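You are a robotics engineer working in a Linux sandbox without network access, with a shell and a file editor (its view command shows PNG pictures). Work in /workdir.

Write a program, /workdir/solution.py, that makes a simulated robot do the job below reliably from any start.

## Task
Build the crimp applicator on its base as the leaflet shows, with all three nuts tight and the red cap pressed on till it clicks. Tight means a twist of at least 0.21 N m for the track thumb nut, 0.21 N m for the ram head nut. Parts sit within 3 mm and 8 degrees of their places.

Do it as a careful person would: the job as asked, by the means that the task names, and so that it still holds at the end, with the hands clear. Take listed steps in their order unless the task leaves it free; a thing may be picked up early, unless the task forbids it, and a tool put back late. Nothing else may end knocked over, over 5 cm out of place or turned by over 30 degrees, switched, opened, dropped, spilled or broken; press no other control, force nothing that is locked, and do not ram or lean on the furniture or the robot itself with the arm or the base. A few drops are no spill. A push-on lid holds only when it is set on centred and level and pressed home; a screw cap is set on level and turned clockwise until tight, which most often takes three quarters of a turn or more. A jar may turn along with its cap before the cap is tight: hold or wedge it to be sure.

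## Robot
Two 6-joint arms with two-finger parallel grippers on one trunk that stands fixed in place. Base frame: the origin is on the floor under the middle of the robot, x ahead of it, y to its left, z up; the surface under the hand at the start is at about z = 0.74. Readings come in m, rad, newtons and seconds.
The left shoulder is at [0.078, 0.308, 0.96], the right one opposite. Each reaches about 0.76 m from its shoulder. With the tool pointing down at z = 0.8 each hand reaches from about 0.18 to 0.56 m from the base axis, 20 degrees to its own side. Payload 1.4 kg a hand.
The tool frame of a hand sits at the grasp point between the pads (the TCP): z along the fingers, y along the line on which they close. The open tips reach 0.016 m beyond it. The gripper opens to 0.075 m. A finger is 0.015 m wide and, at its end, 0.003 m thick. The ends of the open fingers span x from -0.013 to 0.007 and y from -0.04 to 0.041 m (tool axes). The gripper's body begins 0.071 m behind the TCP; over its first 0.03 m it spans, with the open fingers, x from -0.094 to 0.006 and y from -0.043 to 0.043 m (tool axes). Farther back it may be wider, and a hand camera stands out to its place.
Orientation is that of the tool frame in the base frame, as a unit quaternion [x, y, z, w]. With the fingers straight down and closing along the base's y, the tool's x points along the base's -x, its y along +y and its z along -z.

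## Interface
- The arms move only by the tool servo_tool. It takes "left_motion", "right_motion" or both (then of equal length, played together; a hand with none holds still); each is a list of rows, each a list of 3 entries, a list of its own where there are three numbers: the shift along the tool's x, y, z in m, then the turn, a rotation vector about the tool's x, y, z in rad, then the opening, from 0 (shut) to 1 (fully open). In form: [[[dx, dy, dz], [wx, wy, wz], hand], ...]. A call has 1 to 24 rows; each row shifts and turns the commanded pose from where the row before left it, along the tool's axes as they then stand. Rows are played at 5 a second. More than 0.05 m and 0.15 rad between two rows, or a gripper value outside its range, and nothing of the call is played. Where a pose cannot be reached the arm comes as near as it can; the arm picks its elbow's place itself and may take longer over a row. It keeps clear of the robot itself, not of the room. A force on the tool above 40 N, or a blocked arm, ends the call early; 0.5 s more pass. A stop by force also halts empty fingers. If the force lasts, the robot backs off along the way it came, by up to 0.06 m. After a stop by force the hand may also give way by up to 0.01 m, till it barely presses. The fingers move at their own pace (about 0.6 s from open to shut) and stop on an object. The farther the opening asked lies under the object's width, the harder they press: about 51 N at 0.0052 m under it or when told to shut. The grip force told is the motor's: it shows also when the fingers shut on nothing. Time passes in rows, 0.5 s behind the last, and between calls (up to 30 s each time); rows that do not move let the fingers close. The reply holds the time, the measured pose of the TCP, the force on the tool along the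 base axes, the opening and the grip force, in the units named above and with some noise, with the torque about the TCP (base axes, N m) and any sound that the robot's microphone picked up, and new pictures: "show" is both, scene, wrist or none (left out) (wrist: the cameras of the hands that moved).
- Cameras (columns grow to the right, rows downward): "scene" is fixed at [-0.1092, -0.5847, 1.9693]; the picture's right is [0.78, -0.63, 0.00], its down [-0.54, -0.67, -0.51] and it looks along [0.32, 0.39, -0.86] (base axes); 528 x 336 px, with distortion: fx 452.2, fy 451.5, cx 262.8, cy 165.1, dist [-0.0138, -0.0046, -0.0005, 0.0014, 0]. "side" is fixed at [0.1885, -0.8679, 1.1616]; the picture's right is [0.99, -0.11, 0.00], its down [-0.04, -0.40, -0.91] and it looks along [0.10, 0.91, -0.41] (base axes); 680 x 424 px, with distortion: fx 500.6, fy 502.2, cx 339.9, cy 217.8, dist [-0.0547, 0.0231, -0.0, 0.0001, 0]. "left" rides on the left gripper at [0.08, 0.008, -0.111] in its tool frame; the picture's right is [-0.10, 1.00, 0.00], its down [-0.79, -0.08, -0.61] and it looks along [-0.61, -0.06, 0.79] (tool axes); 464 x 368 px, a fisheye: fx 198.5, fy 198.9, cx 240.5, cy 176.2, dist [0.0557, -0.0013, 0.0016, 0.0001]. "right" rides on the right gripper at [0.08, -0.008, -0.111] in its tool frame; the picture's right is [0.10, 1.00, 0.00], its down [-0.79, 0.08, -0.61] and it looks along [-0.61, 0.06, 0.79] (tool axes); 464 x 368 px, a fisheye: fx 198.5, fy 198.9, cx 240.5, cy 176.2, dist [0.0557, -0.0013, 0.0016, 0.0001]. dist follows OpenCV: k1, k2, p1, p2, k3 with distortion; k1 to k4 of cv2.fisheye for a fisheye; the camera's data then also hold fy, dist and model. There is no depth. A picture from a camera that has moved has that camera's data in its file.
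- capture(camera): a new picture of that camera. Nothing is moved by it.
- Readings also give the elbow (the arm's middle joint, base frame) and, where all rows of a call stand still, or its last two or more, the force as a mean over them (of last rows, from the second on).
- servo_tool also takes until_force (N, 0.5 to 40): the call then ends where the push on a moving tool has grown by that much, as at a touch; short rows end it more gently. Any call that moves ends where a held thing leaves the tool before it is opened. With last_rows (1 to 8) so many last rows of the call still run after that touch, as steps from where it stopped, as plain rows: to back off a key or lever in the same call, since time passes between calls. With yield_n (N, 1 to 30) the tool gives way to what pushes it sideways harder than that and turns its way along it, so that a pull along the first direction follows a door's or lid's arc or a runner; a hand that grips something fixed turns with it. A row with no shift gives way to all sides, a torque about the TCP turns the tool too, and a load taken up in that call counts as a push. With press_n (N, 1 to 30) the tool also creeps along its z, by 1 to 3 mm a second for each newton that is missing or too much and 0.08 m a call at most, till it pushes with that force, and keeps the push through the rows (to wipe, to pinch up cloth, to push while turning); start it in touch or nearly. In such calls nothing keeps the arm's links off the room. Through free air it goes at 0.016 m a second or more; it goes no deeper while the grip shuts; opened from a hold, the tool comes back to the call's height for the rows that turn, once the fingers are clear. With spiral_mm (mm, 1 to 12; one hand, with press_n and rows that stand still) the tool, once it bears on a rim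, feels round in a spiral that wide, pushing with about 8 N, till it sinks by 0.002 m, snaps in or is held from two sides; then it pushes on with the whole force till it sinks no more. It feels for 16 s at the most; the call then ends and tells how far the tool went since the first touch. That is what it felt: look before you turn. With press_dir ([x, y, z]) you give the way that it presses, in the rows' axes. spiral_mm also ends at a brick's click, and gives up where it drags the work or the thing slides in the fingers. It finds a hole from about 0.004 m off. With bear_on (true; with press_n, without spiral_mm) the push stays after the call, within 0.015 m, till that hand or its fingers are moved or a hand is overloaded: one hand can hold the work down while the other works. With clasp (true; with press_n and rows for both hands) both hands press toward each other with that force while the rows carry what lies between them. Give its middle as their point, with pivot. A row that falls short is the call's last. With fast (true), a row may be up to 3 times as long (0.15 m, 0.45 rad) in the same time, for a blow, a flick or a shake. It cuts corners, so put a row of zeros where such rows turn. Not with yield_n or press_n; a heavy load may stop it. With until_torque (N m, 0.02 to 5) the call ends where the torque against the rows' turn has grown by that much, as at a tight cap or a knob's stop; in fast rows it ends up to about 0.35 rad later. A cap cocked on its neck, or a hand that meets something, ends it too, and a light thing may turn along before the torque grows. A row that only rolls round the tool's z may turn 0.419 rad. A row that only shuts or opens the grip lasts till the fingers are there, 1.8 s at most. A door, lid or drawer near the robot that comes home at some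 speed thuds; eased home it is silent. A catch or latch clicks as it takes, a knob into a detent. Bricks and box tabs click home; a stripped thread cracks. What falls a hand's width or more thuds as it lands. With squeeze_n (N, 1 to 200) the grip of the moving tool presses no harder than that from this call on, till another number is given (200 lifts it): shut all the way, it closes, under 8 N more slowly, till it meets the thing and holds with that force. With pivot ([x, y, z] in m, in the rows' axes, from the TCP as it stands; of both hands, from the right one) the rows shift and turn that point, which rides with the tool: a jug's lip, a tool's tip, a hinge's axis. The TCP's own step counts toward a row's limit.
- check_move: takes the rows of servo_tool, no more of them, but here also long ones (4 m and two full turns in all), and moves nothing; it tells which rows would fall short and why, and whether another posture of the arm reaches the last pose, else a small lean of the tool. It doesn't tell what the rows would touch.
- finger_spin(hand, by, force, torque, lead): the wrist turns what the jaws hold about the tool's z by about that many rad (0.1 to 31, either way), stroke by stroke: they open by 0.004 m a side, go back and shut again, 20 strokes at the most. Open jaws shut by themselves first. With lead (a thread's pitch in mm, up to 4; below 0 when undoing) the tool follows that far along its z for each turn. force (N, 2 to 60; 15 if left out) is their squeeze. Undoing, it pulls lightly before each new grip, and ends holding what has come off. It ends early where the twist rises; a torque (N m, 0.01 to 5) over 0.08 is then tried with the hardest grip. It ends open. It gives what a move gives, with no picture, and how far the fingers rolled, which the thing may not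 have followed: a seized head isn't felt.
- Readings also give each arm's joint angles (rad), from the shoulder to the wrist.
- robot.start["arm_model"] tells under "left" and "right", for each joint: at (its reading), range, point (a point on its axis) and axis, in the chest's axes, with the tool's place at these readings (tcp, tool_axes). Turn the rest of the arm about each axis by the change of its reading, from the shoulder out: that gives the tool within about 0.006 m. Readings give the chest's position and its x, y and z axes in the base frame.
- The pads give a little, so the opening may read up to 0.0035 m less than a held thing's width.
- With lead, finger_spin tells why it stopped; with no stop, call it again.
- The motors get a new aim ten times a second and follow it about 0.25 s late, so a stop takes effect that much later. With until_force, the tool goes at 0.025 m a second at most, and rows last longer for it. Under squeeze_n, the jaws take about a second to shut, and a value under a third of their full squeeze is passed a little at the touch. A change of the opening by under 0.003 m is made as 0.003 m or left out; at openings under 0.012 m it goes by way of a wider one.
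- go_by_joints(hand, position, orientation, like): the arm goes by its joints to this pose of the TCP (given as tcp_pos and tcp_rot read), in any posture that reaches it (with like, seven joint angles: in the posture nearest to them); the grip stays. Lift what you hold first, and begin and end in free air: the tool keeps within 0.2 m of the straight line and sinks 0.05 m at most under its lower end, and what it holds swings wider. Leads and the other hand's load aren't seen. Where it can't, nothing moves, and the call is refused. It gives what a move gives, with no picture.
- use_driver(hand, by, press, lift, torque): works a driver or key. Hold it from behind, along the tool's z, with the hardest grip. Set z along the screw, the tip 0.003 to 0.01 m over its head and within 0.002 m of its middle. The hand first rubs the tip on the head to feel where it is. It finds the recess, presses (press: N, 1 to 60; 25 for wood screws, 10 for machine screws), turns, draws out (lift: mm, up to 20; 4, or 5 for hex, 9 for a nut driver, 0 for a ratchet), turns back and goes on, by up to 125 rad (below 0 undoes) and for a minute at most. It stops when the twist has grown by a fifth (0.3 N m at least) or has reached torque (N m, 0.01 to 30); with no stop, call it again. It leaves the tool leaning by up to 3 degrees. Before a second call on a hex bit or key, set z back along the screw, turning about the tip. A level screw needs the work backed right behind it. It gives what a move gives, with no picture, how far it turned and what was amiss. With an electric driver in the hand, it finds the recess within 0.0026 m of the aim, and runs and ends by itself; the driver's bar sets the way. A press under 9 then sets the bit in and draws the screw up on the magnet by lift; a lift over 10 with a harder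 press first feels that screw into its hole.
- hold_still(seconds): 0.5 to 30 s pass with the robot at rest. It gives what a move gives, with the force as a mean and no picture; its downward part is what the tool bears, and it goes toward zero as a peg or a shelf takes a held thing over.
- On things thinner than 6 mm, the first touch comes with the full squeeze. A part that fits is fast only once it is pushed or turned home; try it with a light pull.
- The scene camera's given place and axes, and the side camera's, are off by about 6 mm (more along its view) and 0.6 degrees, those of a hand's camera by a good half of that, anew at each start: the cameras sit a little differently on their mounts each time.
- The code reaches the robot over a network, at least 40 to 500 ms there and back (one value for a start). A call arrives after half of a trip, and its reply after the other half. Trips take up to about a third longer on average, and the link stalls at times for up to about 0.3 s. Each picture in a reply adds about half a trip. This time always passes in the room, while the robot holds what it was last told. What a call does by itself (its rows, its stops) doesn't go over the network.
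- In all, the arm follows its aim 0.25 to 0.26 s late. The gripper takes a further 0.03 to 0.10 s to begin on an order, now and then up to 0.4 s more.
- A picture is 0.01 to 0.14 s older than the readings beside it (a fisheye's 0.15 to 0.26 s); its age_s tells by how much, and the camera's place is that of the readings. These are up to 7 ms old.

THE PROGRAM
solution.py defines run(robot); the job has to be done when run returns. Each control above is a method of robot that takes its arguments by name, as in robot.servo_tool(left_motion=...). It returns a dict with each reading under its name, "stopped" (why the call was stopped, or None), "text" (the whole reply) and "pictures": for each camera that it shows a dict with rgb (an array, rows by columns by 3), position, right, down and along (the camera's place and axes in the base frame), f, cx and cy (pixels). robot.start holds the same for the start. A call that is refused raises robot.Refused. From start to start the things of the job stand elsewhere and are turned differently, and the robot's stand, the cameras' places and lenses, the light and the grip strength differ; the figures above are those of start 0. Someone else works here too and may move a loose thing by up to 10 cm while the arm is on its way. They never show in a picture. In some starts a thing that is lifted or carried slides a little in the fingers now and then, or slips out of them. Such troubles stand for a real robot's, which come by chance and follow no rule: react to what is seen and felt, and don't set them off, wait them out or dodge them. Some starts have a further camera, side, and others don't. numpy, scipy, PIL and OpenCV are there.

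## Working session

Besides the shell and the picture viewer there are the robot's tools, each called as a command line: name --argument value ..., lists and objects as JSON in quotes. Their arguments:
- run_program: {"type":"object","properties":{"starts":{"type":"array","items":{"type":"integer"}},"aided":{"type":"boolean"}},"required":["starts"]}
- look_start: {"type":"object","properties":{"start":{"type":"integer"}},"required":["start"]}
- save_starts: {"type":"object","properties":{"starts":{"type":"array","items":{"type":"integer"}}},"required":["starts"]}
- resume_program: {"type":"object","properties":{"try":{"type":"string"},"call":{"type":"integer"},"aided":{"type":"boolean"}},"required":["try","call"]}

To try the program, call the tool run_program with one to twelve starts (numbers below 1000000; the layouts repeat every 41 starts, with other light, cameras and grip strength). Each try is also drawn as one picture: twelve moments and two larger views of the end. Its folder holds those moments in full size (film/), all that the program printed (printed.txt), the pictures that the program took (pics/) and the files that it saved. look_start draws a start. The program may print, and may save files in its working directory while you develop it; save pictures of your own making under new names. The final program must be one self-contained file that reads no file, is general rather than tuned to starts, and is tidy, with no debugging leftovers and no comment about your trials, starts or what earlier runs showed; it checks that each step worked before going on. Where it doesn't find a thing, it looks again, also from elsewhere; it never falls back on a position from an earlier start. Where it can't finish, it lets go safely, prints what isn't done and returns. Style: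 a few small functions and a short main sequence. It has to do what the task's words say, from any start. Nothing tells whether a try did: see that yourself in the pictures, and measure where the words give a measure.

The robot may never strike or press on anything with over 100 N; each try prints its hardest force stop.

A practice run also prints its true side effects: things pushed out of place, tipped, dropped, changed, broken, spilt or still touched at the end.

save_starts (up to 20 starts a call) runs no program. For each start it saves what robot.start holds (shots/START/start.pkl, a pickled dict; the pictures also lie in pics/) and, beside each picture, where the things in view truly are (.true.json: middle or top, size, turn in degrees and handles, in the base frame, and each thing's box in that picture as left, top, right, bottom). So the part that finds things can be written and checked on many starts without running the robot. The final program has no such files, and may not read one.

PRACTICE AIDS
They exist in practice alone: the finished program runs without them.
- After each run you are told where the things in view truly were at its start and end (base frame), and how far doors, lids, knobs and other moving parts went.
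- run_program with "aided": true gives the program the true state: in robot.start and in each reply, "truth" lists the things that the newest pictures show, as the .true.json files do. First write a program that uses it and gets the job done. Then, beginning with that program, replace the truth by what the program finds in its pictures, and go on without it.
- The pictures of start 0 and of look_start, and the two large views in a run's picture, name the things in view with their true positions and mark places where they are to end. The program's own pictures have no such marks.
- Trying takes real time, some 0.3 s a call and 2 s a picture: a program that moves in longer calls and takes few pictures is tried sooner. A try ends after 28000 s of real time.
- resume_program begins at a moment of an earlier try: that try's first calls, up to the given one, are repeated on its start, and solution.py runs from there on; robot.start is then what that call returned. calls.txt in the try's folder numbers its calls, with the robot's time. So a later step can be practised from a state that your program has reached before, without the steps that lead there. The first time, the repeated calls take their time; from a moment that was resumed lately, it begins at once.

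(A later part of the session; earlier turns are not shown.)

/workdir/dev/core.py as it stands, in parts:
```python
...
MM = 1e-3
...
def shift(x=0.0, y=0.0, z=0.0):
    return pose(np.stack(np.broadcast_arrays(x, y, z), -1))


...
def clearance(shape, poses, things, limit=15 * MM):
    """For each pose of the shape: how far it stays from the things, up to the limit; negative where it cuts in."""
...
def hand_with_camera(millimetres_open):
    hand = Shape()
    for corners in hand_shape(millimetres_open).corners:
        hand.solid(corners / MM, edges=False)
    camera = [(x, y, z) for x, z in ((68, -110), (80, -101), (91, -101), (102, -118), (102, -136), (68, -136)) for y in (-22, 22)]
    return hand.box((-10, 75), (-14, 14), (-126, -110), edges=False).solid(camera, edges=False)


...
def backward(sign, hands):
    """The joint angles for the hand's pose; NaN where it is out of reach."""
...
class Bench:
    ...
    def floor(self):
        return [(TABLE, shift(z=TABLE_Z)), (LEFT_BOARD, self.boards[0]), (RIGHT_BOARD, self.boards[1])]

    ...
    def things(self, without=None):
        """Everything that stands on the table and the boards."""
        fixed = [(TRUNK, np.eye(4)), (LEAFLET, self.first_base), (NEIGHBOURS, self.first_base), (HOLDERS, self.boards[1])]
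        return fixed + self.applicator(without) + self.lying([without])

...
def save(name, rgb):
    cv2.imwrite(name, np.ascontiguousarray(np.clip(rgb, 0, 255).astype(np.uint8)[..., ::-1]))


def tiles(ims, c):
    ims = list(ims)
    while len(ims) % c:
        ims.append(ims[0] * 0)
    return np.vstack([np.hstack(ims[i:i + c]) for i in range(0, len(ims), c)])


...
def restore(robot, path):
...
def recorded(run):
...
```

```bash
cd /workdir; cat dev/lt.py; for s in 76 79 80; do echo == $s; grep -n -B7 -A1 "TROUBLE.*\(stopped\|hard\)" runs/051_start$s/log.txt | cut -c1-230; done
```

```text
import sys,subprocess,re
# only the steps that were not plain sailing
for l in subprocess.run(['python','/workdir/dev/ls.py',sys.argv[1]],capture_output=True,text=True).stdout.split('\n'):
    l=re.sub(r' (h\.\d*|E\d+|B0\.\d+|~)(?= |$)','',l)
    l=re.sub(r'( p(?= |$))+',lambda m:' p%d'%(len(m[0])//2),l)
    n=sum(map(int,re.findall(r' p(\d+)',l)))
    if '!!' in l or '=====' in l or 'END' in l or n>8 or 'TOUCH' in l or 'RAKE' in l or l.count(' s0')>1 or re.match(r'\d+ \d+\.[1-9]',l) or l.count(' L')>3 or l.count('DOWN')>1: print(l)
== 76
318- 827 CHECKPOINT 12 468
319- 827 STEP 13 ram attempt 0
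320- 838   choices 52 [(1.38, 0.43, 0.68, 'L', 88), (1.35, 0.4, 0.67, 'L', 88), (1.35, 0.4, 0.67, 'L', 88), (1.35, 0.42, 0.68, 'L', 88)]
321- 838   examined ram 0.43 like 0.68 409 moved 2.8 True TRUTH d [-3.2  2.2  1.8] tilt 90/88
322- 841 plan ram share 0.0 lean 0 13.3 [('left', 6, 2, 90.0, 0, [0.35, 0.2, 0.76], [0.0, 1.0, 0.1]), ('left', 5, 2, -52.5, 0, [0.47, -0.03, 0.78], [0.0, 0.0, 1.0])]
323- 848   hover 0.34 like 0.62 212 [ 1.85 -0.95  1.4  -0.23 -0.37  0.39]
324- 849 stopped: stopped in row 6 (left hand): the force on the tool passed its limit at 40 N (the readings are from after the stop); the commanded pose is now the measured one []
325: 851 TROUBLE the left arm was stopped 
326- 851 STEP 13 ram attempt 1
== 79
96- 298 plan feed lever share 0.0 lean 0 2.9 [('left', 0, 0, 157.5, 0, [0.51, -0.01, 0.77], [0.0, 0.0, 1.0])]
97- 300   hover 0.67 like 0.88 116 [ 0.32 -2.5   0.19 -0.12 -0.09 -0.26]
98- 302    reach [ 2.41 -0.12 -0.76  0.24  0.24  0.14] [-2.4  0.   1.8]
99- 302    reach [ 0.66 -0.93  0.01  0.22  0.17 -0.04] [-2.   1.4  0.3]
100- 303   shut [ 0.29 -0.56 -0.02  0.16  0.07 -0.03] width 19.2 of 20.0
101- 304   held 0.67 like 0.87 87 [ 0.57 -0.05  0.4  -0.02 -0.21  0.05]
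102- 305 stopped: stopped in row 6 (left hand): the held thing left the tool; the commanded pose is now the measured one []
103: 305 TROUBLE the left arm was stopped 
104- 305 STEP 3 feed lever attempt 1
--
381- 975   examined wire crimper 0.51 like 0.73 145 moved 1.0 True TRUTH d [ 1.1 -2.2  0.1] tilt 0/1
382- 976 plan wire crimper share 0.0 lean 0 2.3 [('right', 0, 1, 0.0, 0, [0.48, -0.1, 0.8], [0.0, 0.0, 1.0])]
383- 978   hover 0.53 like 0.74 69 [ 1.5   1.43  0.1  -0.01  0.09  0.98]
384- 979    reach [ 0.07  0.39  0.03  0.01 -0.15  0.12] [-0.3  0.   1.1]
385- 980   shut [ 0.17  0.83  0.86 -0.17 -0.09 -0.02] width 9.1 of 10.0
386- 981   held 0.44 like 0.59 40 [-0.03 -0.46  0.05  0.04 -0.13 -0.35]
387- 982 stopped: stopped in row 5 (right hand): the held thing left the tool; the commanded pose is now the measured one []
388: 982 TROUBLE the right arm was stopped 
389- 982 STEP 14 wire crimper attempt 1
== 80
22- 206 plan pivot bush share 0.0 lean 0 2.2 [('left', 0, 1, 0.0, 0, [0.52, 0.14, 0.76], [0.0, 0.0, 1.0])]
23- 209   hover 0.51 like 0.80 85 [-0.01 -0.88 -0.05  0.   -0.03  0.01]
24- 210    reach [ 1.22  0.01 -0.5  -0.09  0.14 -0.05] [0.2 0.1 1.4]
25- 211   shut [ 1.22 -0.61 -0.38  0.03  0.1  -0.43] width 23.3 of 24.6
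26- 213   held 0.46 like 0.60 54 [-0.75 -0.04 -0.19 -0.02 -0.62  0.  ]
27- 215   lifted [ 0.95 -0.44 32.89 -0.1   0.17 -0.11] [ 1.8 -0.7 -2.1] w 23.3
28- 216 stopped: stopped in row 7 (left hand): the held thing left the tool; the commanded pose is now the measured one []
29: 216 TROUBLE the left arm was stopped 
30- 216 STEP 0 pivot bush attempt 1
--
78- 360   base 0.38 576 [-1.26  0.32 -0.27  0.25  0.4  -0.01]
79- 360   held 0.68 like 0.78 39 [ 0.66 -0.12  0.41  0.24 -0.13 -0.07]
80- 360   TRUE error [-1.61 -0.64  0.75]
81- 361   base 0.36 515 [-0.51  1.26  0.55  0.41 -0.27  0.29]
82- 361   held 0.42 like 0.77 42 [-0.25  0.06 -0.41 -0.14  0.25  0.09]
83- 361   TRUE error [-1.85  0.16  1.33]
84- 363 stopped: stopped in row 7 (left hand): the held thing left the tool; the commanded pose is now the measured one []
85: 364 TROUBLE the part met something hard 
86- 364 STEP 1 wire anvil attempt 1
--
383- 869   examined thumb nut 0.53 like 0.79 199 moved 2.1 True 
384- 870 plan thumb nut share 0.0 lean 0 0.5 [('left', 0, 2, 0.0, 0, [0.47, 0.15, 0.8], [0.0, 0.0, 1.0])]
385- 874   hover 0.64 like 0.88 89 [ 0.39 -0.8   0.18 -0.   -0.01 -0.  ]
386- 875    reach [ 0.82 -1.11 -0.08  0.04  0.06  0.08] [-0.4 -0.4 -0.2]
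387- 875   shut [ 1.01 -0.38  0.86  0.12  0.01  0.08] width 26.2 of 27.5
388- 877   held 0.54 like 0.71 59 [-0.13 -0.07 -0.13 -0.02  0.01  0.  ]
389- 878 stopped: stopped in row 6 (left hand): the held thing left the tool; the commanded pose is now the measured one []
390: 878 TROUBLE the left arm was stopped 
391- 878 STEP 11 thumb nut attempt 1
```

```bash
cd /workdir; cat src/c_hand.py src/e_arm.py
```

```text
# ---------------------------------------------------------------- the robot's build

OPENING = 0.075
FINGER_TIP = 15.5 * MM
# Cross sections of a finger: z, x of its far and near edge, y of its inner and outer face.
FINGER = np.array([(15.5, -3.0, 5.7, -0.6, 3.05), (-12, -28.8, 6.2, 0.9, 7.6),
                   (-38, -55, 6.7, 2.3, 17.9), (-52.7, -95, 6.9, 3.1, 23.7), (-63.4, -95, 7.1, 3.7, 24.2)])
UPPER_ARM, FOREARM, WRIST, ELBOW_BEND, SHOULDER_OFFSET = 0.264, 0.2522, 0.074, 0.2402, 0.02
WRIST_TO_TCP = shift(0.044, 0, 0.1663)
JOINT_LOW = np.array([-1.6, -1.0, 0.42, -1.48, -1.48, -2.0])
JOINT_HIGH = np.array([1.6, 1.9, 2.9, 1.48, 1.48, 2.0])
FINGERS_DOWN = turn("y", np.pi)
CAMERA = np.array([80, 0, -111]) * MM


@lru_cache(None)
def hand_shape(millimetres_open):
    hand = Shape()
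    for side in (1, -1):
        sections = [[(x, side * (millimetres_open / 2 + y), z) for x in (far, near) for y in (inner, outer)]
                    for z, far, near, inner, outer in FINGER]
        for lower, upper in zip(sections, sections[1:]):
            hand.solid(lower + upper, edges=False)
            hand.line(lower[3], upper[3])
        hand.line(sections[0][2], sections[3][2]).line(sections[0][0], sections[1][0], sections[2][0])
    half = max(46, millimetres_open / 2 + 24)
    hand.box((-97, 9), (-half, half), (-73, -60), edges=False).box((-100, 8), (-46, 46), (-92, -73), edges=False)
    hand.box((-106, -10), (-38, 38), (-215, -92), edges=False)
    return hand


@lru_cache(None)
def hand_with_camera(millimetres_open):
    hand = Shape()
    for corners in hand_shape(millimetres_open).corners:
        hand.solid(corners / MM, edges=False)
    camera = [(x, y, z) for x, z in ((68, -110), (80, -101), (91, -101), (102, -118), (102, -136), (68, -136)) for y in (-22, 22)]
    return hand.box((-10, 75), (-14, 14), (-126, -110), edges=False).solid(camera, edges=False)


# The room round a hand that the other arm keeps out of.
HAND_ZONE = (Shape().box((-156, 58), (-96, 96), (-300, -20), edges=False).box((58, 140), (-60, 60), (-175, -65), edges=False)
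             .box((-65, 35), (-65, 65), (-20, 45), edges=False))
LINK_ZONE = Shape().box((-90, 90), (-85, 85), (-60, 320), edges=False)


def shoulder(sign):
    return np.array([0.06, -0.3 * sign, 0.96])


def forward(sign, joints):
    """The hand's pose for the joint angles: swing, shoulder, elbow, wrist pitch, wrist yaw, roll."""
    swing, lift, elbow, pitch, yaw, roll = np.moveaxis(joints, -1, 0)
    slopes = np.stack([lift, lift + elbow - ELBOW_BEND, lift + elbow + pitch], -1)
    lengths = (UPPER_ARM, FOREARM, WRIST)
    wrist = shift(SHOULDER_OFFSET + np.sin(slopes) @ lengths, 0, np.cos(slopes) @ lengths)
    return (pose(shoulder(sign)) @ turn("z", swing) @ wrist @ turn("y", slopes[..., 2])
            @ turn("x", yaw) @ turn("z", roll) @ WRIST_TO_TCP)


def links(sign, joints):
    """The poses of the upper arm and the forearm, with z along them."""
    upper = pose(shoulder(sign)) @ turn("z", joints[0]) @ shift(SHOULDER_OFFSET) @ turn("y", joints[1])
    return upper, upper @ shift(z=UPPER_ARM) @ turn("y", joints[2] - ELBOW_BEND)


def backward(sign, hands):
    """The joint angles for the hand's pose; NaN where it is out of reach."""
    wrist = hands @ inverse(WRIST_TO_TCP)
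    x, y, z = np.moveaxis(wrist[..., :3, 3] - shoulder(sign), -1, 0)
    swing = np.arctan2(y, x)
    axes = turn("z", -swing) @ wrist
    slope = np.arctan2(axes[..., 0, 2], axes[..., 2, 2]) % (2 * np.pi)
    out, up = np.hypot(x, y) - SHOULDER_OFFSET - WRIST * np.sin(slope), z - WRIST * np.cos(slope)
    with np.errstate(invalid="ignore"):
        bend = np.arccos((out ** 2 + up ** 2 - UPPER_ARM ** 2 - FOREARM ** 2) / (2 * UPPER_ARM * FOREARM))
    lift = np.arctan2(out, up) - np.arctan2(FOREARM * np.sin(bend), UPPER_ARM + FOREARM * np.cos(bend))
    return np.stack([swing, lift, bend + ELBOW_BEND, slope - lift - bend - ELBOW_BEND,
                     np.arcsin(np.clip(-axes[..., 1, 2], -1, 1)), np.arctan2(axes[..., 1, 0], axes[..., 1, 1])], -1)


def joint_room(joints):
    """How far the joints are from their ends, in rad; negative where the posture can't be had."""
    return np.nan_to_num(np.minimum(joints - JOINT_LOW, JOINT_HIGH - joints).min(-1), nan=-1)


def jacobian(sign, joints):
    return gap(forward(sign, joints + 1e-6 * np.eye(6)), forward(sign, joints)).T / 1e-6


def weight_levers(sign, joints):
    """Roughly the torques that the arm's own weight puts on its joints, in N m."""
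    _, lift, elbow, pitch, yaw, _ = np.moveaxis(joints, -1, 0)
    slope = lift + elbow + pitch
    on_wrist = (0.65 + 0.6 * np.cos(yaw)) * np.sin(slope)
    on_elbow = on_wrist + 5.0 * np.sin(lift + elbow - ELBOW_BEND)
    on_yaw = 0.6 * np.sin(yaw) * np.cos(slope)
    return np.stack([0 * lift, on_elbow + 8.2 * np.sin(lift), on_elbow, on_wrist, on_yaw, 0 * lift], -1)


# ---------------------------------------------------------------- one arm

FRICTION = np.array([0.17, 0.8, 0.33, 0.22, 0.25, 0.2]) * DEG
STIFFNESS = np.array([80.0, 80, 80, 20, 12, 10])
BACKLASH = 0.16 * DEG
SHOULDER = np.array([0, 1, 0, 0, 0, 0])
PARKED = np.array([0, 0.1, 1.62, 1.42, 0, 0])
# An arm's joint zeros, sag, backlash, stand and camera mount: their usual values, and the doubts about them.
USUAL_TUNING = np.r_[0, -0.6, 0.4, 0, 0, 0, 0, 0.06, 0, 0.45, 0.45, np.zeros(11), -0.5, np.zeros(7)] * DEG
TUNING_DOUBT = np.r_[np.array([0.5, 0.9, 0.9, 2.5, 1.5, 2.5, 0.01, 0.04, 0.07, 0.25, 0.3, 0.01]) * DEG,
                     np.array([0.2, 0.04, 0.04, 0.04, 0.04, 0.1]) * DEG, spread(20, 0.4), spread(3.5, 0.4)]


class Arm:
    def __init__(self, robot, side):
        self.robot, self.side, self.sign = robot, side, {"right": 1, "left": -1}[side]
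        self.tuning, self.slack, self.droop = USUAL_TUNING, np.zeros(6), np.zeros(6)
        self.joints, self.grip, self.load, self.stop, self.heard = None, 1.0, None, "", ""
        self.trail, self.setbacks = [], []  # the stops of its last journey; poses from which things went wrong
        self.read(robot.start)
        self.aim = self.errand = forward(self.sign, self.joints)
        self.told_mount = inverse(self.aim) @ camera_pose(robot.start["pictures"][side])
        self.sight = View(robot.start["pictures"][side], self.told_mount)

    def read(self, reply):
        """Takes in a reply; the joint angles are sharpened with the finer reading of the hand's pose."""
        self.reply = reply
        angles = np.array(reply[self.side + "_joint angles"])[[0, 1, 3, 4, 5, 6]] - [0, 0, 0, 0, np.pi / 2, 0]
        joints = angles * [self.sign, 1, 1, 1, self.sign, self.sign]
        told = pose(reply[self.side + "_tcp_pos"], Rotation.from_quat(reply[self.side + "_tcp_rot"]).as_matrix())
        noise = np.r_[spread(0.1, 0.07), np.full(6, 0.04 * DEG)]
        rates = np.vstack([jacobian(self.sign, joints), np.eye(6)]) / noise[:, None]
        errors = np.r_[gap(told, forward(self.sign, joints)), np.zeros(6)] / noise
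        self.pass_through(joints + np.linalg.lstsq(rates, errors, rcond=None)[0])
        self.width, self.force = reply[self.side + "_width"], np.array(reply[self.side + "_wrist_force"])

    def call(self, tool, **arguments):
        try:
            reply = getattr(self.robot, tool)(**arguments)
        except self.robot.Refused as refusal:
            raise Trouble(f"the {self.side} arm refused a move: {refusal}") from None
        self.heard += " ".join(line for line in reply["text"].split("\n") if line.startswith("heard"))
        if "heard" in reply["text"]:
            note("  ", [line for line in reply["text"].split("\n") if "heard" in line])
        return reply

    def pass_through(self, joints):
        if self.joints is not None:
            self.slack = np.clip(self.slack + (joints - self.joints) / BACKLASH, -1, 1)
        self.joints = joints

    def errors(self, joints, slack, tuning):
        return tuning[:6] + tuning[6:12] * weight_levers(self.sign, joints) - tuning[12:18] * slack

    def stand(self, tuning):
        foot = pose(shoulder(self.sign))
        return nudged(foot, tuning[18:24]) @ inverse(foot)

    def hand_at(self, joints, slack=0.0, tuning=None):
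        """Where the hand truly is when the motors read these angles."""
        tuning = self.tuning if tuning is None else tuning
        return self.stand(tuning) @ forward(self.sign, joints + self.errors(joints, slack, tuning))

    def joints_for(self, hands):
        true = backward(self.sign, inverse(self.stand(self.tuning)) @ hands)
        joints = true
        for _ in range(3):
            joints = true - self.errors(joints, 0.0, self.tuning)
        return joints

    def reach(self, hand):
        joints = self.joints_for(hand)
        if joint_room(joints) < -0.08:
            raise Trouble(f"the {self.side} arm can't reach there")
        return joints

    def room(self, hands):
        """How far the joints are from their ends for these poses, by the motors' readings and in truth."""
        return np.minimum(joint_room(self.joints_for(hands)), joint_room(backward(self.sign, hands)) + 0.02)

    def wariness(self, hands):
        """What it costs to hold the hand again as it was held when things went wrong."""
        return sum(2.0 * (norm((hands - bad)[:, :2, 3]) < 0.045) * (norm((hands - bad)[:, :3, :3].reshape(-1, 9)) < 0.3) for bad in self.setbacks)

    @property
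    def hand(self):
        return self.hand_at(self.joints, self.slack)

    @property
    def mount(self):
        return nudged(self.told_mount, self.tuning[24:])

    def would_see(self, hands, points):
        """For each pose of the open hand and each point: whether the camera would have it in its picture."""
        local, sight = carry(inverse(hands), points).reshape(-1, 3), self.sight.moved(self.mount)
        shown = sight.within(sight.project(local), 12)
        shown[shown] = ~hidden(sight.eye, local[shown], hand_shape(75).planes, -3 * MM)
        return shown.reshape(len(hands), -1)

    def body(self):
        """The hand and what it holds, as things in the room."""
        things = [(hand_with_camera(round(self.width / MM)), self.hand)]
        return things + [(self.load.shape, self.hand @ self.load.in_hand)] if self.load else things

    def zones(self):
        return [(LINK_ZONE, at) for at in links(self.sign, self.joints)] + [(HAND_ZONE, self.hand)]

    def look(self):
        """A picture from the hand's camera, taken again if the arm had not come to rest."""
        for _ in range(4):
            before = self.joints
            reply = self.call("servo_tool", **{self.side + "_motion": [[[0, 0, 0], [0, 0, 0], self.grip]]}, show="wrist")
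            self.read(reply)
            if np.abs(self.joints - before).max() < 0.5 * DEG:
                break
            note("  not at rest", (self.joints - before) / DEG)
        picture = reply["pictures"][self.side]
        record(self, reply)
        riders = [(hand_shape(round(self.width / MM)), self.hand)]
        if self.load:
            riders.append((self.load.shape, self.hand @ self.load.in_hand))
        return View(picture, self.hand @ self.mount, riders)

    def send(self, aims, grip=None, rest=2, **options):
        """Plays the motor aims as rows, with one grip for all or one for each. Returns whether all were played."""
        targets = list(forward(self.sign, np.reshape(aims, (-1, 6))))
        grips = np.clip(np.broadcast_to(self.grip if grip is None else grip, max(len(targets), 1)), 0, 1).tolist()
        limits = np.array([0.048, 0.145]) * (3 if options.get("fast") else 1)
        last, rows, self.grip, self.stop = self.aim, [], grips[-1], ""
        for target, opening in zip(targets, grips):
            start, way = last, gap(target, last)
            count = int((norm(way.reshape(2, 3)) / limits).max()) + 1
            for i in range(count):
                following = nudged(start, way * (i + 1) / count)
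                last, step = following, gap(inverse(last) @ following, np.eye(4)).round(7)
                rows.append([step[:3].tolist(), step[3:].tolist(), opening])
        rows += [[[0, 0, 0], [0, 0, 0], self.grip]] * rest
        for first in range(0, len(rows), 24):
            reply = self.call("servo_tool", **{self.side + "_motion": rows[first:first + 24]}, **options)
            if reply["stopped"] or "short" in reply["text"]:
                note("stopped:", reply["stopped"], [line for line in reply["text"].split("\n") if "short" in line])
                self.read(reply)
                self.aim, self.grip, self.stop = forward(self.sign, self.joints), grips[0], reply["stopped"] or ""
                self.anchor(forward(self.sign, self.aim_for(self.joints)))
                return False
        self.aim, self.reply = last, reply
        return True

    def anchor(self, aim):
        """Aims the motors at a pose near by, so that the commanded pose is known exactly."""
        like = np.insert(self.joints * [self.sign, 1, 1, 1, self.sign, self.sign] + [0, 0, 0, 0, np.pi / 2, 0], 2, 0)
        with contextlib.suppress(Trouble):
            self.read(self.call("go_by_joints", hand=self.side, position=aim[:3, 3].tolist(), like=like.tolist(),
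                                orientation=Rotation.from_matrix(aim[:3, :3]).as_quat().tolist()))
            self.aim = aim

    def follow(self, path, grip=None, rest=2, free=True, push=0.0):
        """Moves through the joint angles of the path, with the aims leading by the joints' friction."""
        aims, last, way = [], self.joints, np.zeros(6)
        for joints in path:
            moving = np.abs(joints - last) > 0.03 * DEG
            way, last = np.where(moving, np.sign(joints - last), way), np.where(moving, joints, last)
            aims.append(self.aim_for(joints) + way * FRICTION)
        if not self.send(np.array(aims) + push, grip, rest):
            raise Surprise(f"the {self.side} arm was stopped")
        for joints in path[:-1]:
            self.pass_through(joints)
        self.read(self.reply)
        if free:
            self.droop = np.clip(self.droop + 0.4 * (path[-1] - self.joints), -1.5 * DEG, 1.5 * DEG)

    def strain(self, joints, force):
        """How far the aims must lead the joints for the hand to bear on something with this force."""
        return jacobian(self.sign, joints)[:3].T @ force / STIFFNESS

    def aim_for(self, joints):
        """The aims that hold the joints at these angles against the weight of the arm and its load."""
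        return joints + self.droop + (self.strain(joints, self.load.kind.weight * UP) if self.load else 0)

    def bear(self, joints, force, shake=0):
        """Pushes toward the posture with the force, shaking the joints loose so many times."""
        lead = self.strain(joints, force)
        aim = self.aim_for(joints) + lead + FRICTION * SHOULDER * np.sign(lead)
        signs = np.array([(1, 0, 1, -1, 1, 1), (1, 0, -1, 1, -1, -1), (-1, 0, -1, 1, -1, 1), (-1, 0, 1, -1, 1, -1)] * shake)
        if not self.send([aim, *(aim + signs.reshape(-1, 6) * (2 * FRICTION + 0.3 * DEG)), aim], rest=1):
            raise Trouble(f"the {self.side} arm was stopped")
        self.read(self.reply)

    def straight(self, start, goal, pace):
        """The joint angles along a straight line of the hand."""
        step = gap(goal, start)
        count = int(max(norm(step[:3]) / pace, norm(step[3:]) / 0.12)) + 1
        path = self.joints_for(nudged(start, np.arange(1, count + 1)[:, None] / count * step))
        if joint_room(path).min() < -0.04:
            raise Trouble(f"the {self.side} arm can't go straight there")
        return path

    def glide(self, goal, pace=10 * MM, **options):
        self.follow(self.straight(self.hand_at(self.joints), goal, pace), **options)

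    def open_to(self, width, rest=3, **options):
        self.send([], width / OPENING, rest, **options)
        self.read(self.reply)

    def bulk(self, joints, things, width=None, limit=15 * MM):
        """How far the hand and its load stay from the things in these postures."""
        hands = self.hand_at(joints)
        room = clearance(hand_with_camera(round((width or self.width) / MM)), hands, things, limit)
        if self.load:
            room = np.minimum(room, clearance(self.load.shape, hands @ self.load.in_hand, things, limit))
        return room

    def between(self, start, goal, pace):
        hands = forward(self.sign, np.linspace(start, goal, 9))
        steps = gap(hands[1:], hands[:-1])
        count = max(8 * norm(steps[:, :3]).max() / pace, 8 * norm(steps[:, 3:]).max() / 0.13, np.abs(goal - start).max() / 0.11)
        return np.linspace(start, goal, int(count) + 2)[1:]

    def exits(self, joints):
        """Postures over this one: straight up if that is in reach, else by raising the shoulder."""
        heights = np.array([0.03, 0.06, 0.1, 0.14, 0.2])
        over = self.joints_for(raised(self.hand_at(joints), heights))
        lifted = np.clip(joints + heights[:, None] / 0.45 * [0, -1, 0, 1, 0, 0], JOINT_LOW, JOINT_HIGH)
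        return np.where(joint_room(over)[:, None] > 0.02, over, lifted)

    def route(self, goal, things, width):
        """The shortest chain of postures that leads clear of the things."""
        hubs = [PARKED + [swing * self.sign, 0, 0, 0, 0, 0] for swing in (-0.5, 0, 0.45)]
        stops = np.array([self.joints, goal, *self.exits(self.joints), *self.exits(goal), *hubs, *self.trail])
        places = self.hand_at(stops)[:, :3, 3]
        lengths = norm(places[:, None] - places) + 0.05 * norm(stops[:, None] - stops) + 0.01
        end_rooms, clear = self.bulk(stops[:2], things, width) - 1.5 * MM, set()
        while True:
            before, chain = dijkstra(lengths, indices=1, return_predecessors=True)[1], [0]
            if before[0] < 0:
                raise Trouble(f"the {self.side} arm finds no clear way")
            while chain[-1] != 1:
                chain.append(before[chain[-1]])
            for a, b in sorted(set(zip(chain, chain[1:])) - clear):
                leg = self.between(stops[a], stops[b], 12 * MM)
                from_ends = norm(self.hand_at(leg)[:, None, :3, 3] - places[:2])
                needed = np.minimum(14 * MM, (end_rooms + 0.15 * np.maximum(from_ends - 0.03, 0)).min(1))
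                if (self.bulk(leg, things, width) < needed).any():
                    lengths[a, b] = lengths[b, a] = np.inf
                    break
                clear.add((a, b))
            else:
                return stops[chain]

    def travel(self, goal, things, width=None):
        """Goes to the posture by a way that stays clear of the things, and opens to the width as it arrives."""
        if joint_room(goal) < -0.02:
            raise Trouble(f"the {self.side} arm can't reach there")
        self.errand = self.hand_at(goal)
        if width and width < self.width - 3 * MM:
            self.open_to(width, rest=1)
        stops, path = self.route(goal, things, self.width), []
        for a, b in zip(stops, stops[1:]):
            path += [*self.between(a, b, 0.03), b]
        grips = np.full(len(path), self.grip)
        if width and width > self.width + 3 * MM:
            cramped = np.flatnonzero(self.bulk(np.array(path[:-2] or path), things, width) < 10 * MM)
            grips[min(cramped.max(initial=-1) + 2, len(path) - 1):] = width / OPENING
        self.trail = stops
        self.follow(path, grips, rest=0)
```

```bash
cd /workdir; sed -n 325,345p runs/051_start76/log.txt | cut -c1-220; sed -n 474,482p runs/051_start76/calls.txt | cut -c1-420; ls runs/051_start76 runs/051_start76/film; python dev/lt.py 051
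```

```text
 851 TROUBLE the left arm was stopped 
 851 STEP 13 ram attempt 1
 855 search 0.4619361645851324 0.6133473517811897 518 [0.44 0.02 0.74]
 867 board 0.7349612979956143 [-0.    0.   -0.    0.    0.    0.04]
 882 board 0.507189613347983 [-0.57 -1.11  0.01  0.01 -0.01  0.27]
 893 parts ram 0.85 [-182,-159] t89 | wire crimper 0.90 [42,-286] t0 | insulation crimper 0.72 [42,-356] t0 | wire dial 0.70 [-107,-182] t2 | insulation dial 0.85 [-189,-228] t14 | guard 0.76 [-87,-346] t0 | head nut 0.9
 903   choices 52 [(1.39, 0.41, 0.67, 'L', 87), (1.39, 0.4, 0.67, 'L', 87), (1.39, 0.4, 0.67, 'L', 87), (1.39, 0.4, 0.66, 'L', 87)]
 903   examined ram 0.41 like 0.67 503 moved 2.6 True TRUTH d [-1.4  2.2  2.4] tilt 90/88
 905 plan ram share 0.0 lean 0 13.5 [('right', 6, 2, 97.5, 0, [0.31, 0.04, 0.75], [0.0, 1.0, 0.1]), ('left', 5, 2, -67.5, 0, [0.47, -0.03, 0.78], [0.0, 0.0, 1.0])]
 909   hover 0.34 like 0.65 178 [ 0.05 -2.38  0.53 -0.13 -0.48 -0.93]
 910    reach [ 1.5  -0.24  1.07  0.1   0.21 -0.11] [ 0.  -1.   0.6]
 910    reach [ 0.15 -0.42 -0.42 -0.08 -0.07 -0.16] [ 0.   0.8 -1.1]
 911   shut [-0.85 -0.41 -0.49  0.13 -0.44 -0.18] width 19.7 of 20.0
 912   held 0.43 like 0.60 200 [-1.08  0.09 -1.55  1.1  -2.11  0.37]
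 913   lifted [ 3.24  1.12 35.26  0.54 -0.82  0.08] [-0.1  0.6 -4.7] w 19.7
 916   held 0.45 like 0.62 200 [-0.14  0.09  0.7  -0.45  0.2  -0.16]
 918   set down [ 1.29  2.61  1.89  0.77 -0.44 -0.17] [-0.3 -2.8  0.1]
 926   choices 42 [(1.29, 0.4, 0.62, 'L', 86), (1.28, 0.4, 0.62, 'L', 86), (1.28, 0.4, 0.62, 'L', 86), (1.28, 0.39, 0.61, 'L', 86)]
 926   examined ram 0.40 like 0.62 391 moved 2.0 True TRUTH d [0.1 0.3 0.1] tilt 86/86
 926 plan ram share 0.0 lean 0 7.7 [('left', 5, 2, -67.5, 0, [0.47, -0.03, 0.78], [0.0, 0.0, 1.0])]
 933   hover 0.55 like 0.86 210 [-0.09  1.1   0.05  0.26 -0.04 -0.31]
474 1096.3 s servo_tool
475 1107.5 s servo_tool
476 1113.2 s servo_tool
477 1115.0 s servo_tool
478 1115.9 s servo_tool
479 1117.3 s servo_tool
480 1119.2 s servo_tool
481 1120.1 s go_by_joints
482 1121.6 s servo_tool
runs/051_start76:
calls.txt
cp_0.pkl
cp_1.pkl
cp_10.pkl
cp_11.pkl
cp_12.pkl
cp_13.pkl
cp_14.pkl
cp_15.pkl
cp_16.pkl
cp_17.pkl
cp_18.pkl
cp_19.pkl
cp_2.pkl
cp_3.pkl
cp_4.pkl
cp_5.pkl
cp_6.pkl
cp_7.pkl
cp_8.pkl
cp_9.pkl
cp_start.pkl
film
film.png
log.txt
pics
printed.txt
sheet0.png
sheet1.png
sheet2.png
sheet3.png
sheet4.png
sheet5.png
sheet6.png
solution.py
truth.pkl
views.pkl

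runs/051_start76/film:
00_0s.png
01_58s.png
02_107s.png
03_176s.png
04_261s.png
05_413s.png
06_569s.png
07_822s.png
08_964s.png
09_1202s.png
10_1406s.png
11_1706s.png
===== 051_start65
410 5.0 track spacer: ex.52/.74 pl3.8[R] hv.23/.25 !!the track spacer is not under the hand
440 5.1 track spacer: ex.49/.75 pl4.4[R] hv.25/.33 !!the track spacer is not under the hand
472 5.2 track spacer: ex.51/.76 pl5.2[R] hv.83/.96 p2 d0.8 p1 d0.7 p1 L0.1 s0.66/0.61
1194 19.0 head nut: ex.36/.62 pl0.9[R] hv.13/.42 !!the head nut is not under the hand
1208 19.1 head nut: ex.37/.63 pl0.9[R] hv.35/.74 p2 screwr,165,t15 S6.04/3 s0.54/0.25
1363 END
===== 051_start69
111 0.0 pivot bush: ex.54/.83 pl4.9[L] hv.01/.06 !!the pivot bush is not under the hand
213 0.1 pivot bush: ex.01/.12 !!the pivot bush is not where it was
218 0.2 pivot bush: ex.53/.82 pl10.7[R] hv.57/.85 p2 L-0.5 s0.62/0.29
447 5.0 track spacer: ex.28/.44 !!the track spacer is not where it was
454 5.1 track spacer: ex.29/.47 !!the track spacer is not where it was
544 5.2 track spacer: ex.32/.57 pl7.1[L] hv.49/.50 p1 L-1.1 s0.56/0.29
1222 15.0 insulation crimper: ex.59/.72 pl2.4[R] hv.47/.59 p2 L-0.8 s0.46/0.55 s0.55/0.36
1313 18.0 guard: ex.59/.84 pl5.2[R] hv.63/.85 p2 L1.0 s0.27/0.52 s0.50/0.29
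1531 END
===== 051_start70
111 0.0 pivot bush: ex.63/.88 pl2.1[L] hv.01/0.09 !!the pivot bush is not under the hand
212 0.1 pivot bush: ex.05/.21 !!the pivot bush is not where it was
223 0.2 pivot bush: ex.65/.88 pl2.4[L] hv.62/.85 p1 L-1.0 s0.55/0.34
1114 19.0 head nut: ex.33/.66 pl0.6[R] hv.29/.56 p11 screwr,195,t8 S6.16/3 s0.50/0.22
1292 END
===== 051_start72
382 6.0 red cap: ex.79/.89 pl3.3[L] hv.03/.11 !!the red cap is not under the hand
392 6.1 red cap: ex.04/.17 !!the red cap is not where it was
401 6.2 red cap: ex.74/.88 pl4.7[L] hv.74/.84 snap'] p1 s0.42/0.34
486 7.0 feed track: ex.51/.84 pl2.8[L] hv.48/.80 TOUCH p3 L19.2 L-1.9 s0.51/0.37
949 15.0 insulation crimper: ex.46/.72 pl2.9[R] hv.51/.59 p1 L0.5 s0.35/0.43 s0.54/0.33
1329 END
===== 051_start76
827 13.0 ram: ex.43/.68 pl13.3[LL] hv.34/.62 <stopped in row 6 (left hand): the force on the tool> !!the left arm was stopped
851 13.1 ram: ex.41/.67 pl13.5[RL] hv.34/.65 DOWN ex.40/.62 pl7.7[L] hv.55/.86 p1 L-0.1 s0.65/0.36
1287 END
===== 051_start77
243 1.0 wire anvil: ex.65/.82 pl18.0[RLL] hv.59/.74 DOWN ex.66/.85 pl13.5[LL] hv.6/.71 DOWN ex.60/.81 pl5.7[L] hv.57/.69 p1 s0.35/0.30
324 2.0 insulation anvil: ex.50/.68 pl2.6[R] hv.5/.65 p11 s0.59/0.47
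1127 19.0 head nut: ex.39/.68 pl4.9[R] hv.36/.41 p14 screwr,120,t15 S6.05/3 s0.53/0.32
1364 END
===== 051_start79
291 3.0 feed lever: ex.75/.88 pl2.9[L] hv.67/.88 <stopped in row 6 (left hand): the held thing left t> !!the left arm was stopped
305 3.1 feed lever: ex.73/.89 pl4.9[L] hv.71/.88 p1 L-0.7 s0.57/0.46
416 5.0 track spacer: ex.46/.73 pl1.4[R] hv.04/.13 !!the track spacer is not under the hand
438 5.1 track spacer: ex.02/.19 !!the track spacer is not where it was
447 5.2 track spacer: ex.43/.74 pl1.7[R] hv.28/.69 p4 L-1.7 s0.31/0.26
970 14.0 wire crimper: ex.51/.73 pl2.3[R] hv.53/.74 <stopped in row 5 (right hand): the held thing left > !!the right arm was stopped
982 14.1 wire crimper: ex.54/.72 pl2.4[R] hv.47/.72 p1 L-1.2 s0.45/0.39
1053 15.0 insulation crimper: ex.53/.69 pl2.3[R] hv.36/.55 p5 L-0.8 s0.34/0.44 s0.54/0.35
1334 END
===== 051_start80
111 0.0 pivot bush: ex.58/.86 pl2.2[L] hv.51/.80 <stopped in row 7 (left hand): the held thing left t> !!the left arm was stopped
216 0.1 pivot bush: ex.55/.84 pl2.1[L] hv.41/.77 p1 L-1.7 s0.42/0.32
314 1.0 wire anvil: ex.57/.74 pl14.1[LL] hv.52/.63 DOWN ex.52/.76 pl7.8[L] hv.76/.92 <stopped in row 7 (left hand): the held thing left t> !!the part met something hard
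364 1.1 wire anvil: ex.48/.61 pl13.1[L] hv.28/.69 p20 L1.7 L1.1 d6.9 s0.36/0.25
731 7.0 feed track: ex.40/.73 pl1.2[L] hv.38/.77 TOUCH p1 L18.5 L-1.4 s0.43/0.44
863 11.0 thumb nut: ex.53/.79 pl0.5[L] hv.64/.88 <stopped in row 6 (left hand): the held thing left t> !!the left arm was stopped
878 11.1 thumb nut: ex.52/.82 pl0.5[L] hv.63/.84 p2 screwl,195,t0 S6.06/3 s0.49/0.30
1044 12.0 thumb nut: ex.47/.78 pl0.6[L] hv.63/.86 p9 screwl,195,t8 S6.10/3 s0.25/0.15 s0.39/0.16
1320 17.0 insulation dial: ex.50/.85 pl4.0[L] hv.67/.90 p10 L0.7 s0.47/0.53
1653 END
```

```bash
cd /workdir/dev; cat > t68.py <<'E'
from t37 import *
run='051_start76'; R=[d for d in recorded(run) if 468<d['call']<486]
print([(d['call'],d['side'],d['hand'][:3,3].round(3).tolist(),d['hand'][:3,2].round(2).tolist()) for d in R])
ims=[d['picture']['rgb'] for d in R[:4]]
f=cv2.imread(f'/workdir/runs/{run}/film/09_1202s.png')[...,::-1]; print(f.shape)
save('/workdir/v/a.png',tiles(ims,2))
bench=restore(Rb,f'/workdir/runs/{run}/cp_12.pkl')
d=R[2]; print(d['hand'].round(3), backward(-1,d['hand']).round(2))
for w in (0,10,20,32):
    h=d['hand']@shift(z=w*MM); print(w,[round(clearance(hand_with_camera(30),h[None],[t],0.05)[0]/MM,1) for t in bench.floor()+bench.things()[:5]], backward(-1,h).round(2))
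E
OMP_NUM_THREADS=1 python t68.py
```

```text
[(471, 'right', [0.288, -0.121, 0.816], [-0.13, -0.08, -0.99]), (474, 'right', [0.268, -0.162, 0.846], [-0.18, 0.86, -0.49]), (478, 'left', [0.267, -0.164, 0.8], [-0.03, -0.03, -1.0]), (485, 'left', [0.38, 0.069, 0.95], [0.41, 0.0, -0.91])]
(400, 640, 3)
[[-1.   -0.02 -0.03  0.27]
 [-0.02  1.   -0.03 -0.16]
 [ 0.03 -0.03 -1.    0.8 ]
 [ 0.    0.    0.    1.  ]] [-1.06  1.25  0.58  1.3   0.04 -1.08]
0 [np.float64(43.8), np.float64(50.0), np.float64(35.0), np.float64(32.0), np.float64(50.0), np.float64(50.0), np.float64(50.0), np.float64(50.0)] [-1.06  1.25  0.58  1.3   0.04 -1.08]
10 [np.float64(33.9), np.float64(50.0), np.float64(25.1), np.float64(22.3), np.float64(50.0), np.float64(50.0), np.float64(50.0), np.float64(50.0)] [-1.06  1.26  0.61  1.27  0.04 -1.09]
20 [np.float64(23.9), np.float64(50.0), np.float64(15.9), np.float64(12.6), np.float64(50.0), np.float64(50.0), np.float64(50.0), np.float64(49.4)] [-1.06  1.26  0.63  1.23  0.04 -1.09]
32 [np.float64(11.9), np.float64(50.0), np.float64(3.9), np.float64(4.3), np.float64(50.0), np.float64(50.0), np.float64(50.0), np.float64(43.1)] [-1.06  1.28  0.65  1.2   0.04 -1.09]
```

View /workdir/v/a.png

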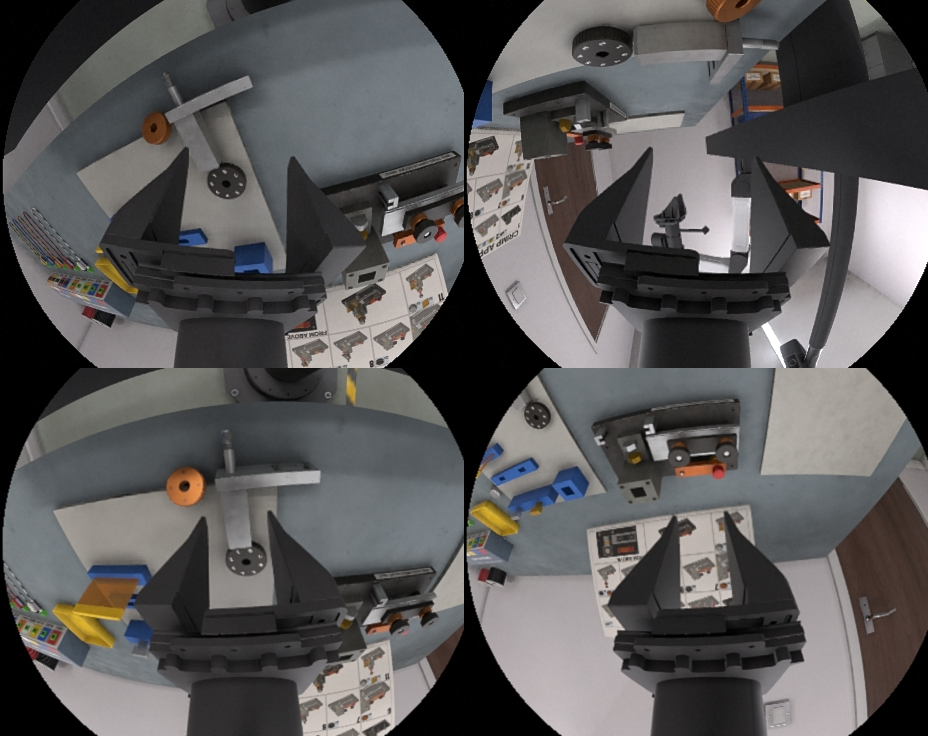

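```bash
cd /workdir; python dev/lt.py 050 | grep -E "=====|no grasp" | cut -c1-200
```

```text
===== 050_start47
569 1.3 wire anvil: ex.44/.73 !!no grasp takes the wire anvil to its place
658 1.4 wire anvil: ex.41/.71 !!no grasp takes the wire anvil to its place
680 1.5 wire anvil: ex.48/.71 !!no grasp takes the wire anvil to its place
709 1.6 wire anvil: ex.43/.67 !!no grasp takes the wire anvil to its place
848 1.7 wire anvil: ex.45/.70 !!no grasp takes the wire anvil to its place
886 1.8 wire anvil: ex.40/.67 !!no grasp takes the wire anvil to its place
913 1.9 wire anvil: ex.42/.72 !!no grasp takes the wire anvil to its place
1035 1.10 wire anvil: ex.50/.74 !!no grasp takes the wire anvil to its place
1063 1.11 wire anvil: ex.43/.68 !!no grasp takes the wire anvil to its place
1098 1.12 wire anvil: ex.41/.70 !!no grasp takes the wire anvil to its place
2758 13.6 ram: base moved [ 76.79 -54.25   0.     0.     0.    -0.81] ex.21/.44 !!no grasp takes the ram to its place
===== 050_start52
===== 050_start53
2012 19.1 head nut: ex.52/.91 !!no grasp takes the head nut to its place
2099 19.2 head nut: ex.50/.72 !!no grasp takes the head nut to its place
2213 19.4 head nut: ex.50/.77 !!no grasp takes the head nut to its place
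2317 19.5 head nut: ex.43/.76 !!no grasp takes the head nut to its place
2343 19.6 head nut: ex.49/.75 !!no grasp takes the head nut to its place
2510 19.8 head nut: ex.47/.74 !!no grasp takes the head nut to its place
2615 19.9 head nut: ex.49/.75 !!no grasp takes the head nut to its place
===== 050_start55
1002 11.1 thumb nut: ex.47/.60 !!no grasp takes the thumb nut to its place
===== 050_start60
1123 12.1 thumb nut: ex.37/.53 !!no grasp takes the thumb nut to its place
1251 12.2 thumb nut: ex.40/.54 !!no grasp takes the thumb nut to its place
===== 050_start61
===== 050_start62
===== 050_start63
```

```bash
cd /workdir; for s in 47 53 55 60; do echo == $s; grep -n -B6 "no grasp" runs/050_start$s/log.txt | grep -E "examined|parts|STEP|plan" | cut -c1-190 | head -14; done; grep -n -A12 "1098 STEP\|STEP 1 wire anvil attempt 13" runs/050_start47/log.txt | cut -c1-200 | head -30;  grep -n -A12 "STEP 19 head nut attempt 10" runs/050_start53/log.txt | cut -c1-200
```

```text
== 47
105- 630 parts insulation anvil 0.67 [-178,-389] t12 | feed lever 1.04 [10,407] t0 | track spacer 1.05 [11,174] t4 | track spacer 0.79 [-207,246] t90 | red cap 1.12 [90,97] t0 | feed track 0
107- 655   examined wire anvil 0.44 like 0.73 179 moved 8.4 False TRUTH d [-0.1 -0.6  1.7] tilt 59/59
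109- 658 STEP 1 wire anvil attempt 4
111- 676   examined wire anvil 0.41 like 0.71 165 moved 0.9 False TRUTH d [ 0.6 -0.1  1.3] tilt 59/58
113- 680 STEP 1 wire anvil attempt 5
115- 706   examined wire anvil 0.48 like 0.71 160 moved 1.6 False TRUTH d [-0.7  0.6  0.8] tilt 59/59
121- 769 parts insulation anvil 0.69 [-178,-389] t4 | feed lever 1.07 [10,407] t0 | track spacer 1.10 [11,176] t6 | track spacer 0.79 [-207,247] t90 | red cap 1.11 [89,98] t2 | feed track 0.
122- 802 parts wire anvil 0.55 [27,-525] t90
124- 841   examined wire anvil 0.43 like 0.67 168 moved 8.1 False TRUTH d [-0.4 -0.8  2.1] tilt 59/59
126- 848 STEP 1 wire anvil attempt 7
128- 882   examined wire anvil 0.45 like 0.70 164 moved 1.1 False TRUTH d [ 0.5 -0.5  1.7] tilt 59/59
130- 886 STEP 1 wire anvil attempt 8
132- 910   examined wire anvil 0.40 like 0.67 187 moved 1.9 False TRUTH d [-0.5  1.   0.9] tilt 59/60
138- 974 parts insulation anvil 0.72 [-178,-388] t11 | feed lever 1.07 [10,407] t0 | track spacer 1.05 [11,176] t2 | track spacer 0.75 [-207,247] t90 | red cap 1.10 [90,98] t0 | feed track 0
== 53
631-2053 parts head nut 0.34 [76,-324] t116
632-2080 parts head nut 0.48 [28,-6] t13
634-2096   examined head nut 0.52 like 0.91 100 moved 118.8 False 
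636-2099 STEP 19 head nut attempt 2
638-2116   examined head nut 0.50 like 0.72 224 moved 3.0 False 
653-2260 parts head nut 0.33 [71,-285] t0
654-2291 parts head nut 0.47 [30,-5] t10
656-2316   examined head nut 0.50 like 0.77 208 moved 2.7 True 
658-2317 STEP 19 head nut attempt 5
660-2337   examined head nut 0.43 like 0.76 146 moved 1.6 False 
666-2387 parts head nut 0.33 [70,-272] t0
667-2422 parts head nut 0.46 [28,-6] t7
669-2450   examined head nut 0.49 like 0.75 213 moved 1.5 True 
689-2558 parts head nut 0.36 [70,-274] t0
== 55
388-1058 parts thumb nut 0.74 [-195,185] t6 | ram 0.82 [2,-196] t0 | wire crimper 0.98 [43,-286] t0 | insulation crimper 0.78 [43,-356] t0 | wire dial 0.68 [-191,-178] t6 | insulation dial 0
390-1092   examined thumb nut 0.47 like 0.60 97 moved 58.0 False 
== 60
371-1199 parts ram 0.74 [-173,-244] t76 | wire crimper 0.85 [43,-286] t0 | insulation crimper 0.55 [42,-356] t0 | wire dial 0.74 [-190,-174] t0 | insulation dial 1.04 [-122,-181] t3 | guard 
373-1237   examined thumb nut 0.37 like 0.53 157 moved 46.2 False 
375-1251 STEP 12 thumb nut attempt 2
377-1273   examined thumb nut 0.40 like 0.54 172 moved 8.4 False 
151:1098 STEP 1 wire anvil attempt 12
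152-1108 search 0.45861970222981285 0.5978160540682794 757 [0.49 0.12 0.74]
153-1122 board 0.7160215690282202 [ 0.03  0.03 -0.   -0.   -0.    0.  ]
154-1139 board 0.43423080362593164 [ 0.1  -0.11  0.01 -0.   -0.   -0.04]
155-1182 parts insulation anvil 0.68 [-178,-389] t12 | feed lever 1.08 [10,407] t0 | track spacer 1.05 [11,176] t3 | track spacer 0.81 [-207,246] t90 | red cap 1.10 [89,98] t0 | feed track 0.95 [-149,
156-1223 parts wire anvil 0.53 [23,-533] t0
157-1251   choices 30 [(1.29, 0.41, 0.7, 'f', 58), (1.24, 0.38, 0.69, 'f', 58), (1.24, 0.38, 0.69, 'f', 58), (0.94, 0.28, 0.49, 'f', 96)]
158-1251   examined wire anvil 0.41 like 0.70 170 moved 9.3 False TRUTH d [-0.3  0.2  1.1] tilt 59/59
159-1254 TROUBLE no grasp takes the wire anvil to its place 
160:1254 STEP 1 wire anvil attempt 13
161-1284   choices 62 [(1.29, 0.43, 0.6, 'f', 57), (1.27, 0.41, 0.6, 'f', 57), (1.27, 0.41, 0.6, 'f', 57), (1.27, 0.41, 0.6, 'f', 57)]
162-1284   examined wire anvil 0.43 like 0.60 156 moved 2.4 False TRUTH d [2.1 0.2 1. ] tilt 59/58
163-1306 plan wire anvil share 0.0 lean 0 28.3 [('left', 0, 1, 45.0, -1, [0.36, 0.23, 0.74], [0.0, 0.0, 1.0]), ('right', 1, 3, -37.5, 0, [0.48, 0.07, 0.76], [0.0, 0.0, 1.0])]
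164-1314   hover 0.51 like 0.66 50 [-0.12  1.49 -0.05 -1.75  7.91  7.99]
165-1315    reach [ 1.49 -5.47 -1.84  1.12  0.55 -0.48] [-3.4  2.   2. ]
166-1316    reach [ 2.54 -5.11 -1.98  1.11  0.69 -0.57] [-3.2  0.5  3.6]
167-1317    reach [ 2.16 -5.52 -1.3   1.26  0.52 -0.59] [-1.4  0.5  3.8]
168-1317   shut [ 0.4  -1.31 -0.47  0.29  0.09  0.03] width 7.2 of 8.0
169-1318   held 0.5 like 0.64 26 [ 0.   -0.03  0.11  0.03  0.62 -0.05]
170-1320   lifted [ 5.06 -2.63 31.58 -0.48 -0.86  0.03] [-0.9 -0.5 -1.1] w 7.2
171-1325   held 0.66 like 0.72 27 [-0.26 -0.01 -0.19  0.02 -0.44 -0.  ]
172-1327   set down [ 3.62  0.32  0.76 -0.08 -1.03 -0.08] [-0.4 -0.2  4. ]
704:2727 STEP 19 head nut attempt 10
705-2746   choices 22 [(1.49, 0.46, 0.77, 'f', 14), (1.44, 0.44, 0.73, 'f', 178), (1.43, 0.44, 0.73, 'L', 179), (1.43, 0.44, 0.73, 'f', 178)]
706-2746   examined head nut 0.46 like 0.77 129 moved 1.7 False 
707-2752 plan head nut share 0.0 lean 0 21.8 [('left', 0, 0, -45.0, 0, [0.52, -0.03, 0.86], [0.0, 0.0, 1.0])]
708-2759    reach [-0.18  0.25 -0.9  -0.22 -0.12 -0.15] [3.7 0.5 0. ]
709-2761   shut [-0.44  0.3  -0.72 -0.25 -0.26 -0.1 ] width 26.2 of 27.5
710-2764   held 0.43 like -0.09 6 [-1.96  0.01 -0.5  -0.03  1.46  0.03]
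711-2767   lifted [-1.49  0.66 32.39  0.19  0.46 -0.08] [-1.1  0.  -1.6] w 26.2
712-2772   base 0.36 194 [-0.72 -1.05 -1.28 -0.05 -0.2   0.15]
713-2772   ram 0.33 108 [-0.1  -0.13  0.06 -0.24  0.18  0.22]
714-2772   slid? 0.27/0.23 0.31/0.25 [-4.45 -0.15  2.2   0.09  1.5  -0.16]
715-2772   held 0.27 like 0.23 75 [-2.73 -0.05 -0.24  0.06  1.28 -0.05]
716-2776   peck aim [ 0.08 -0.03  0.  ] got [-0.18  1.01 -0.14] h -2.1 F [-1.5  1.   3.2]
```

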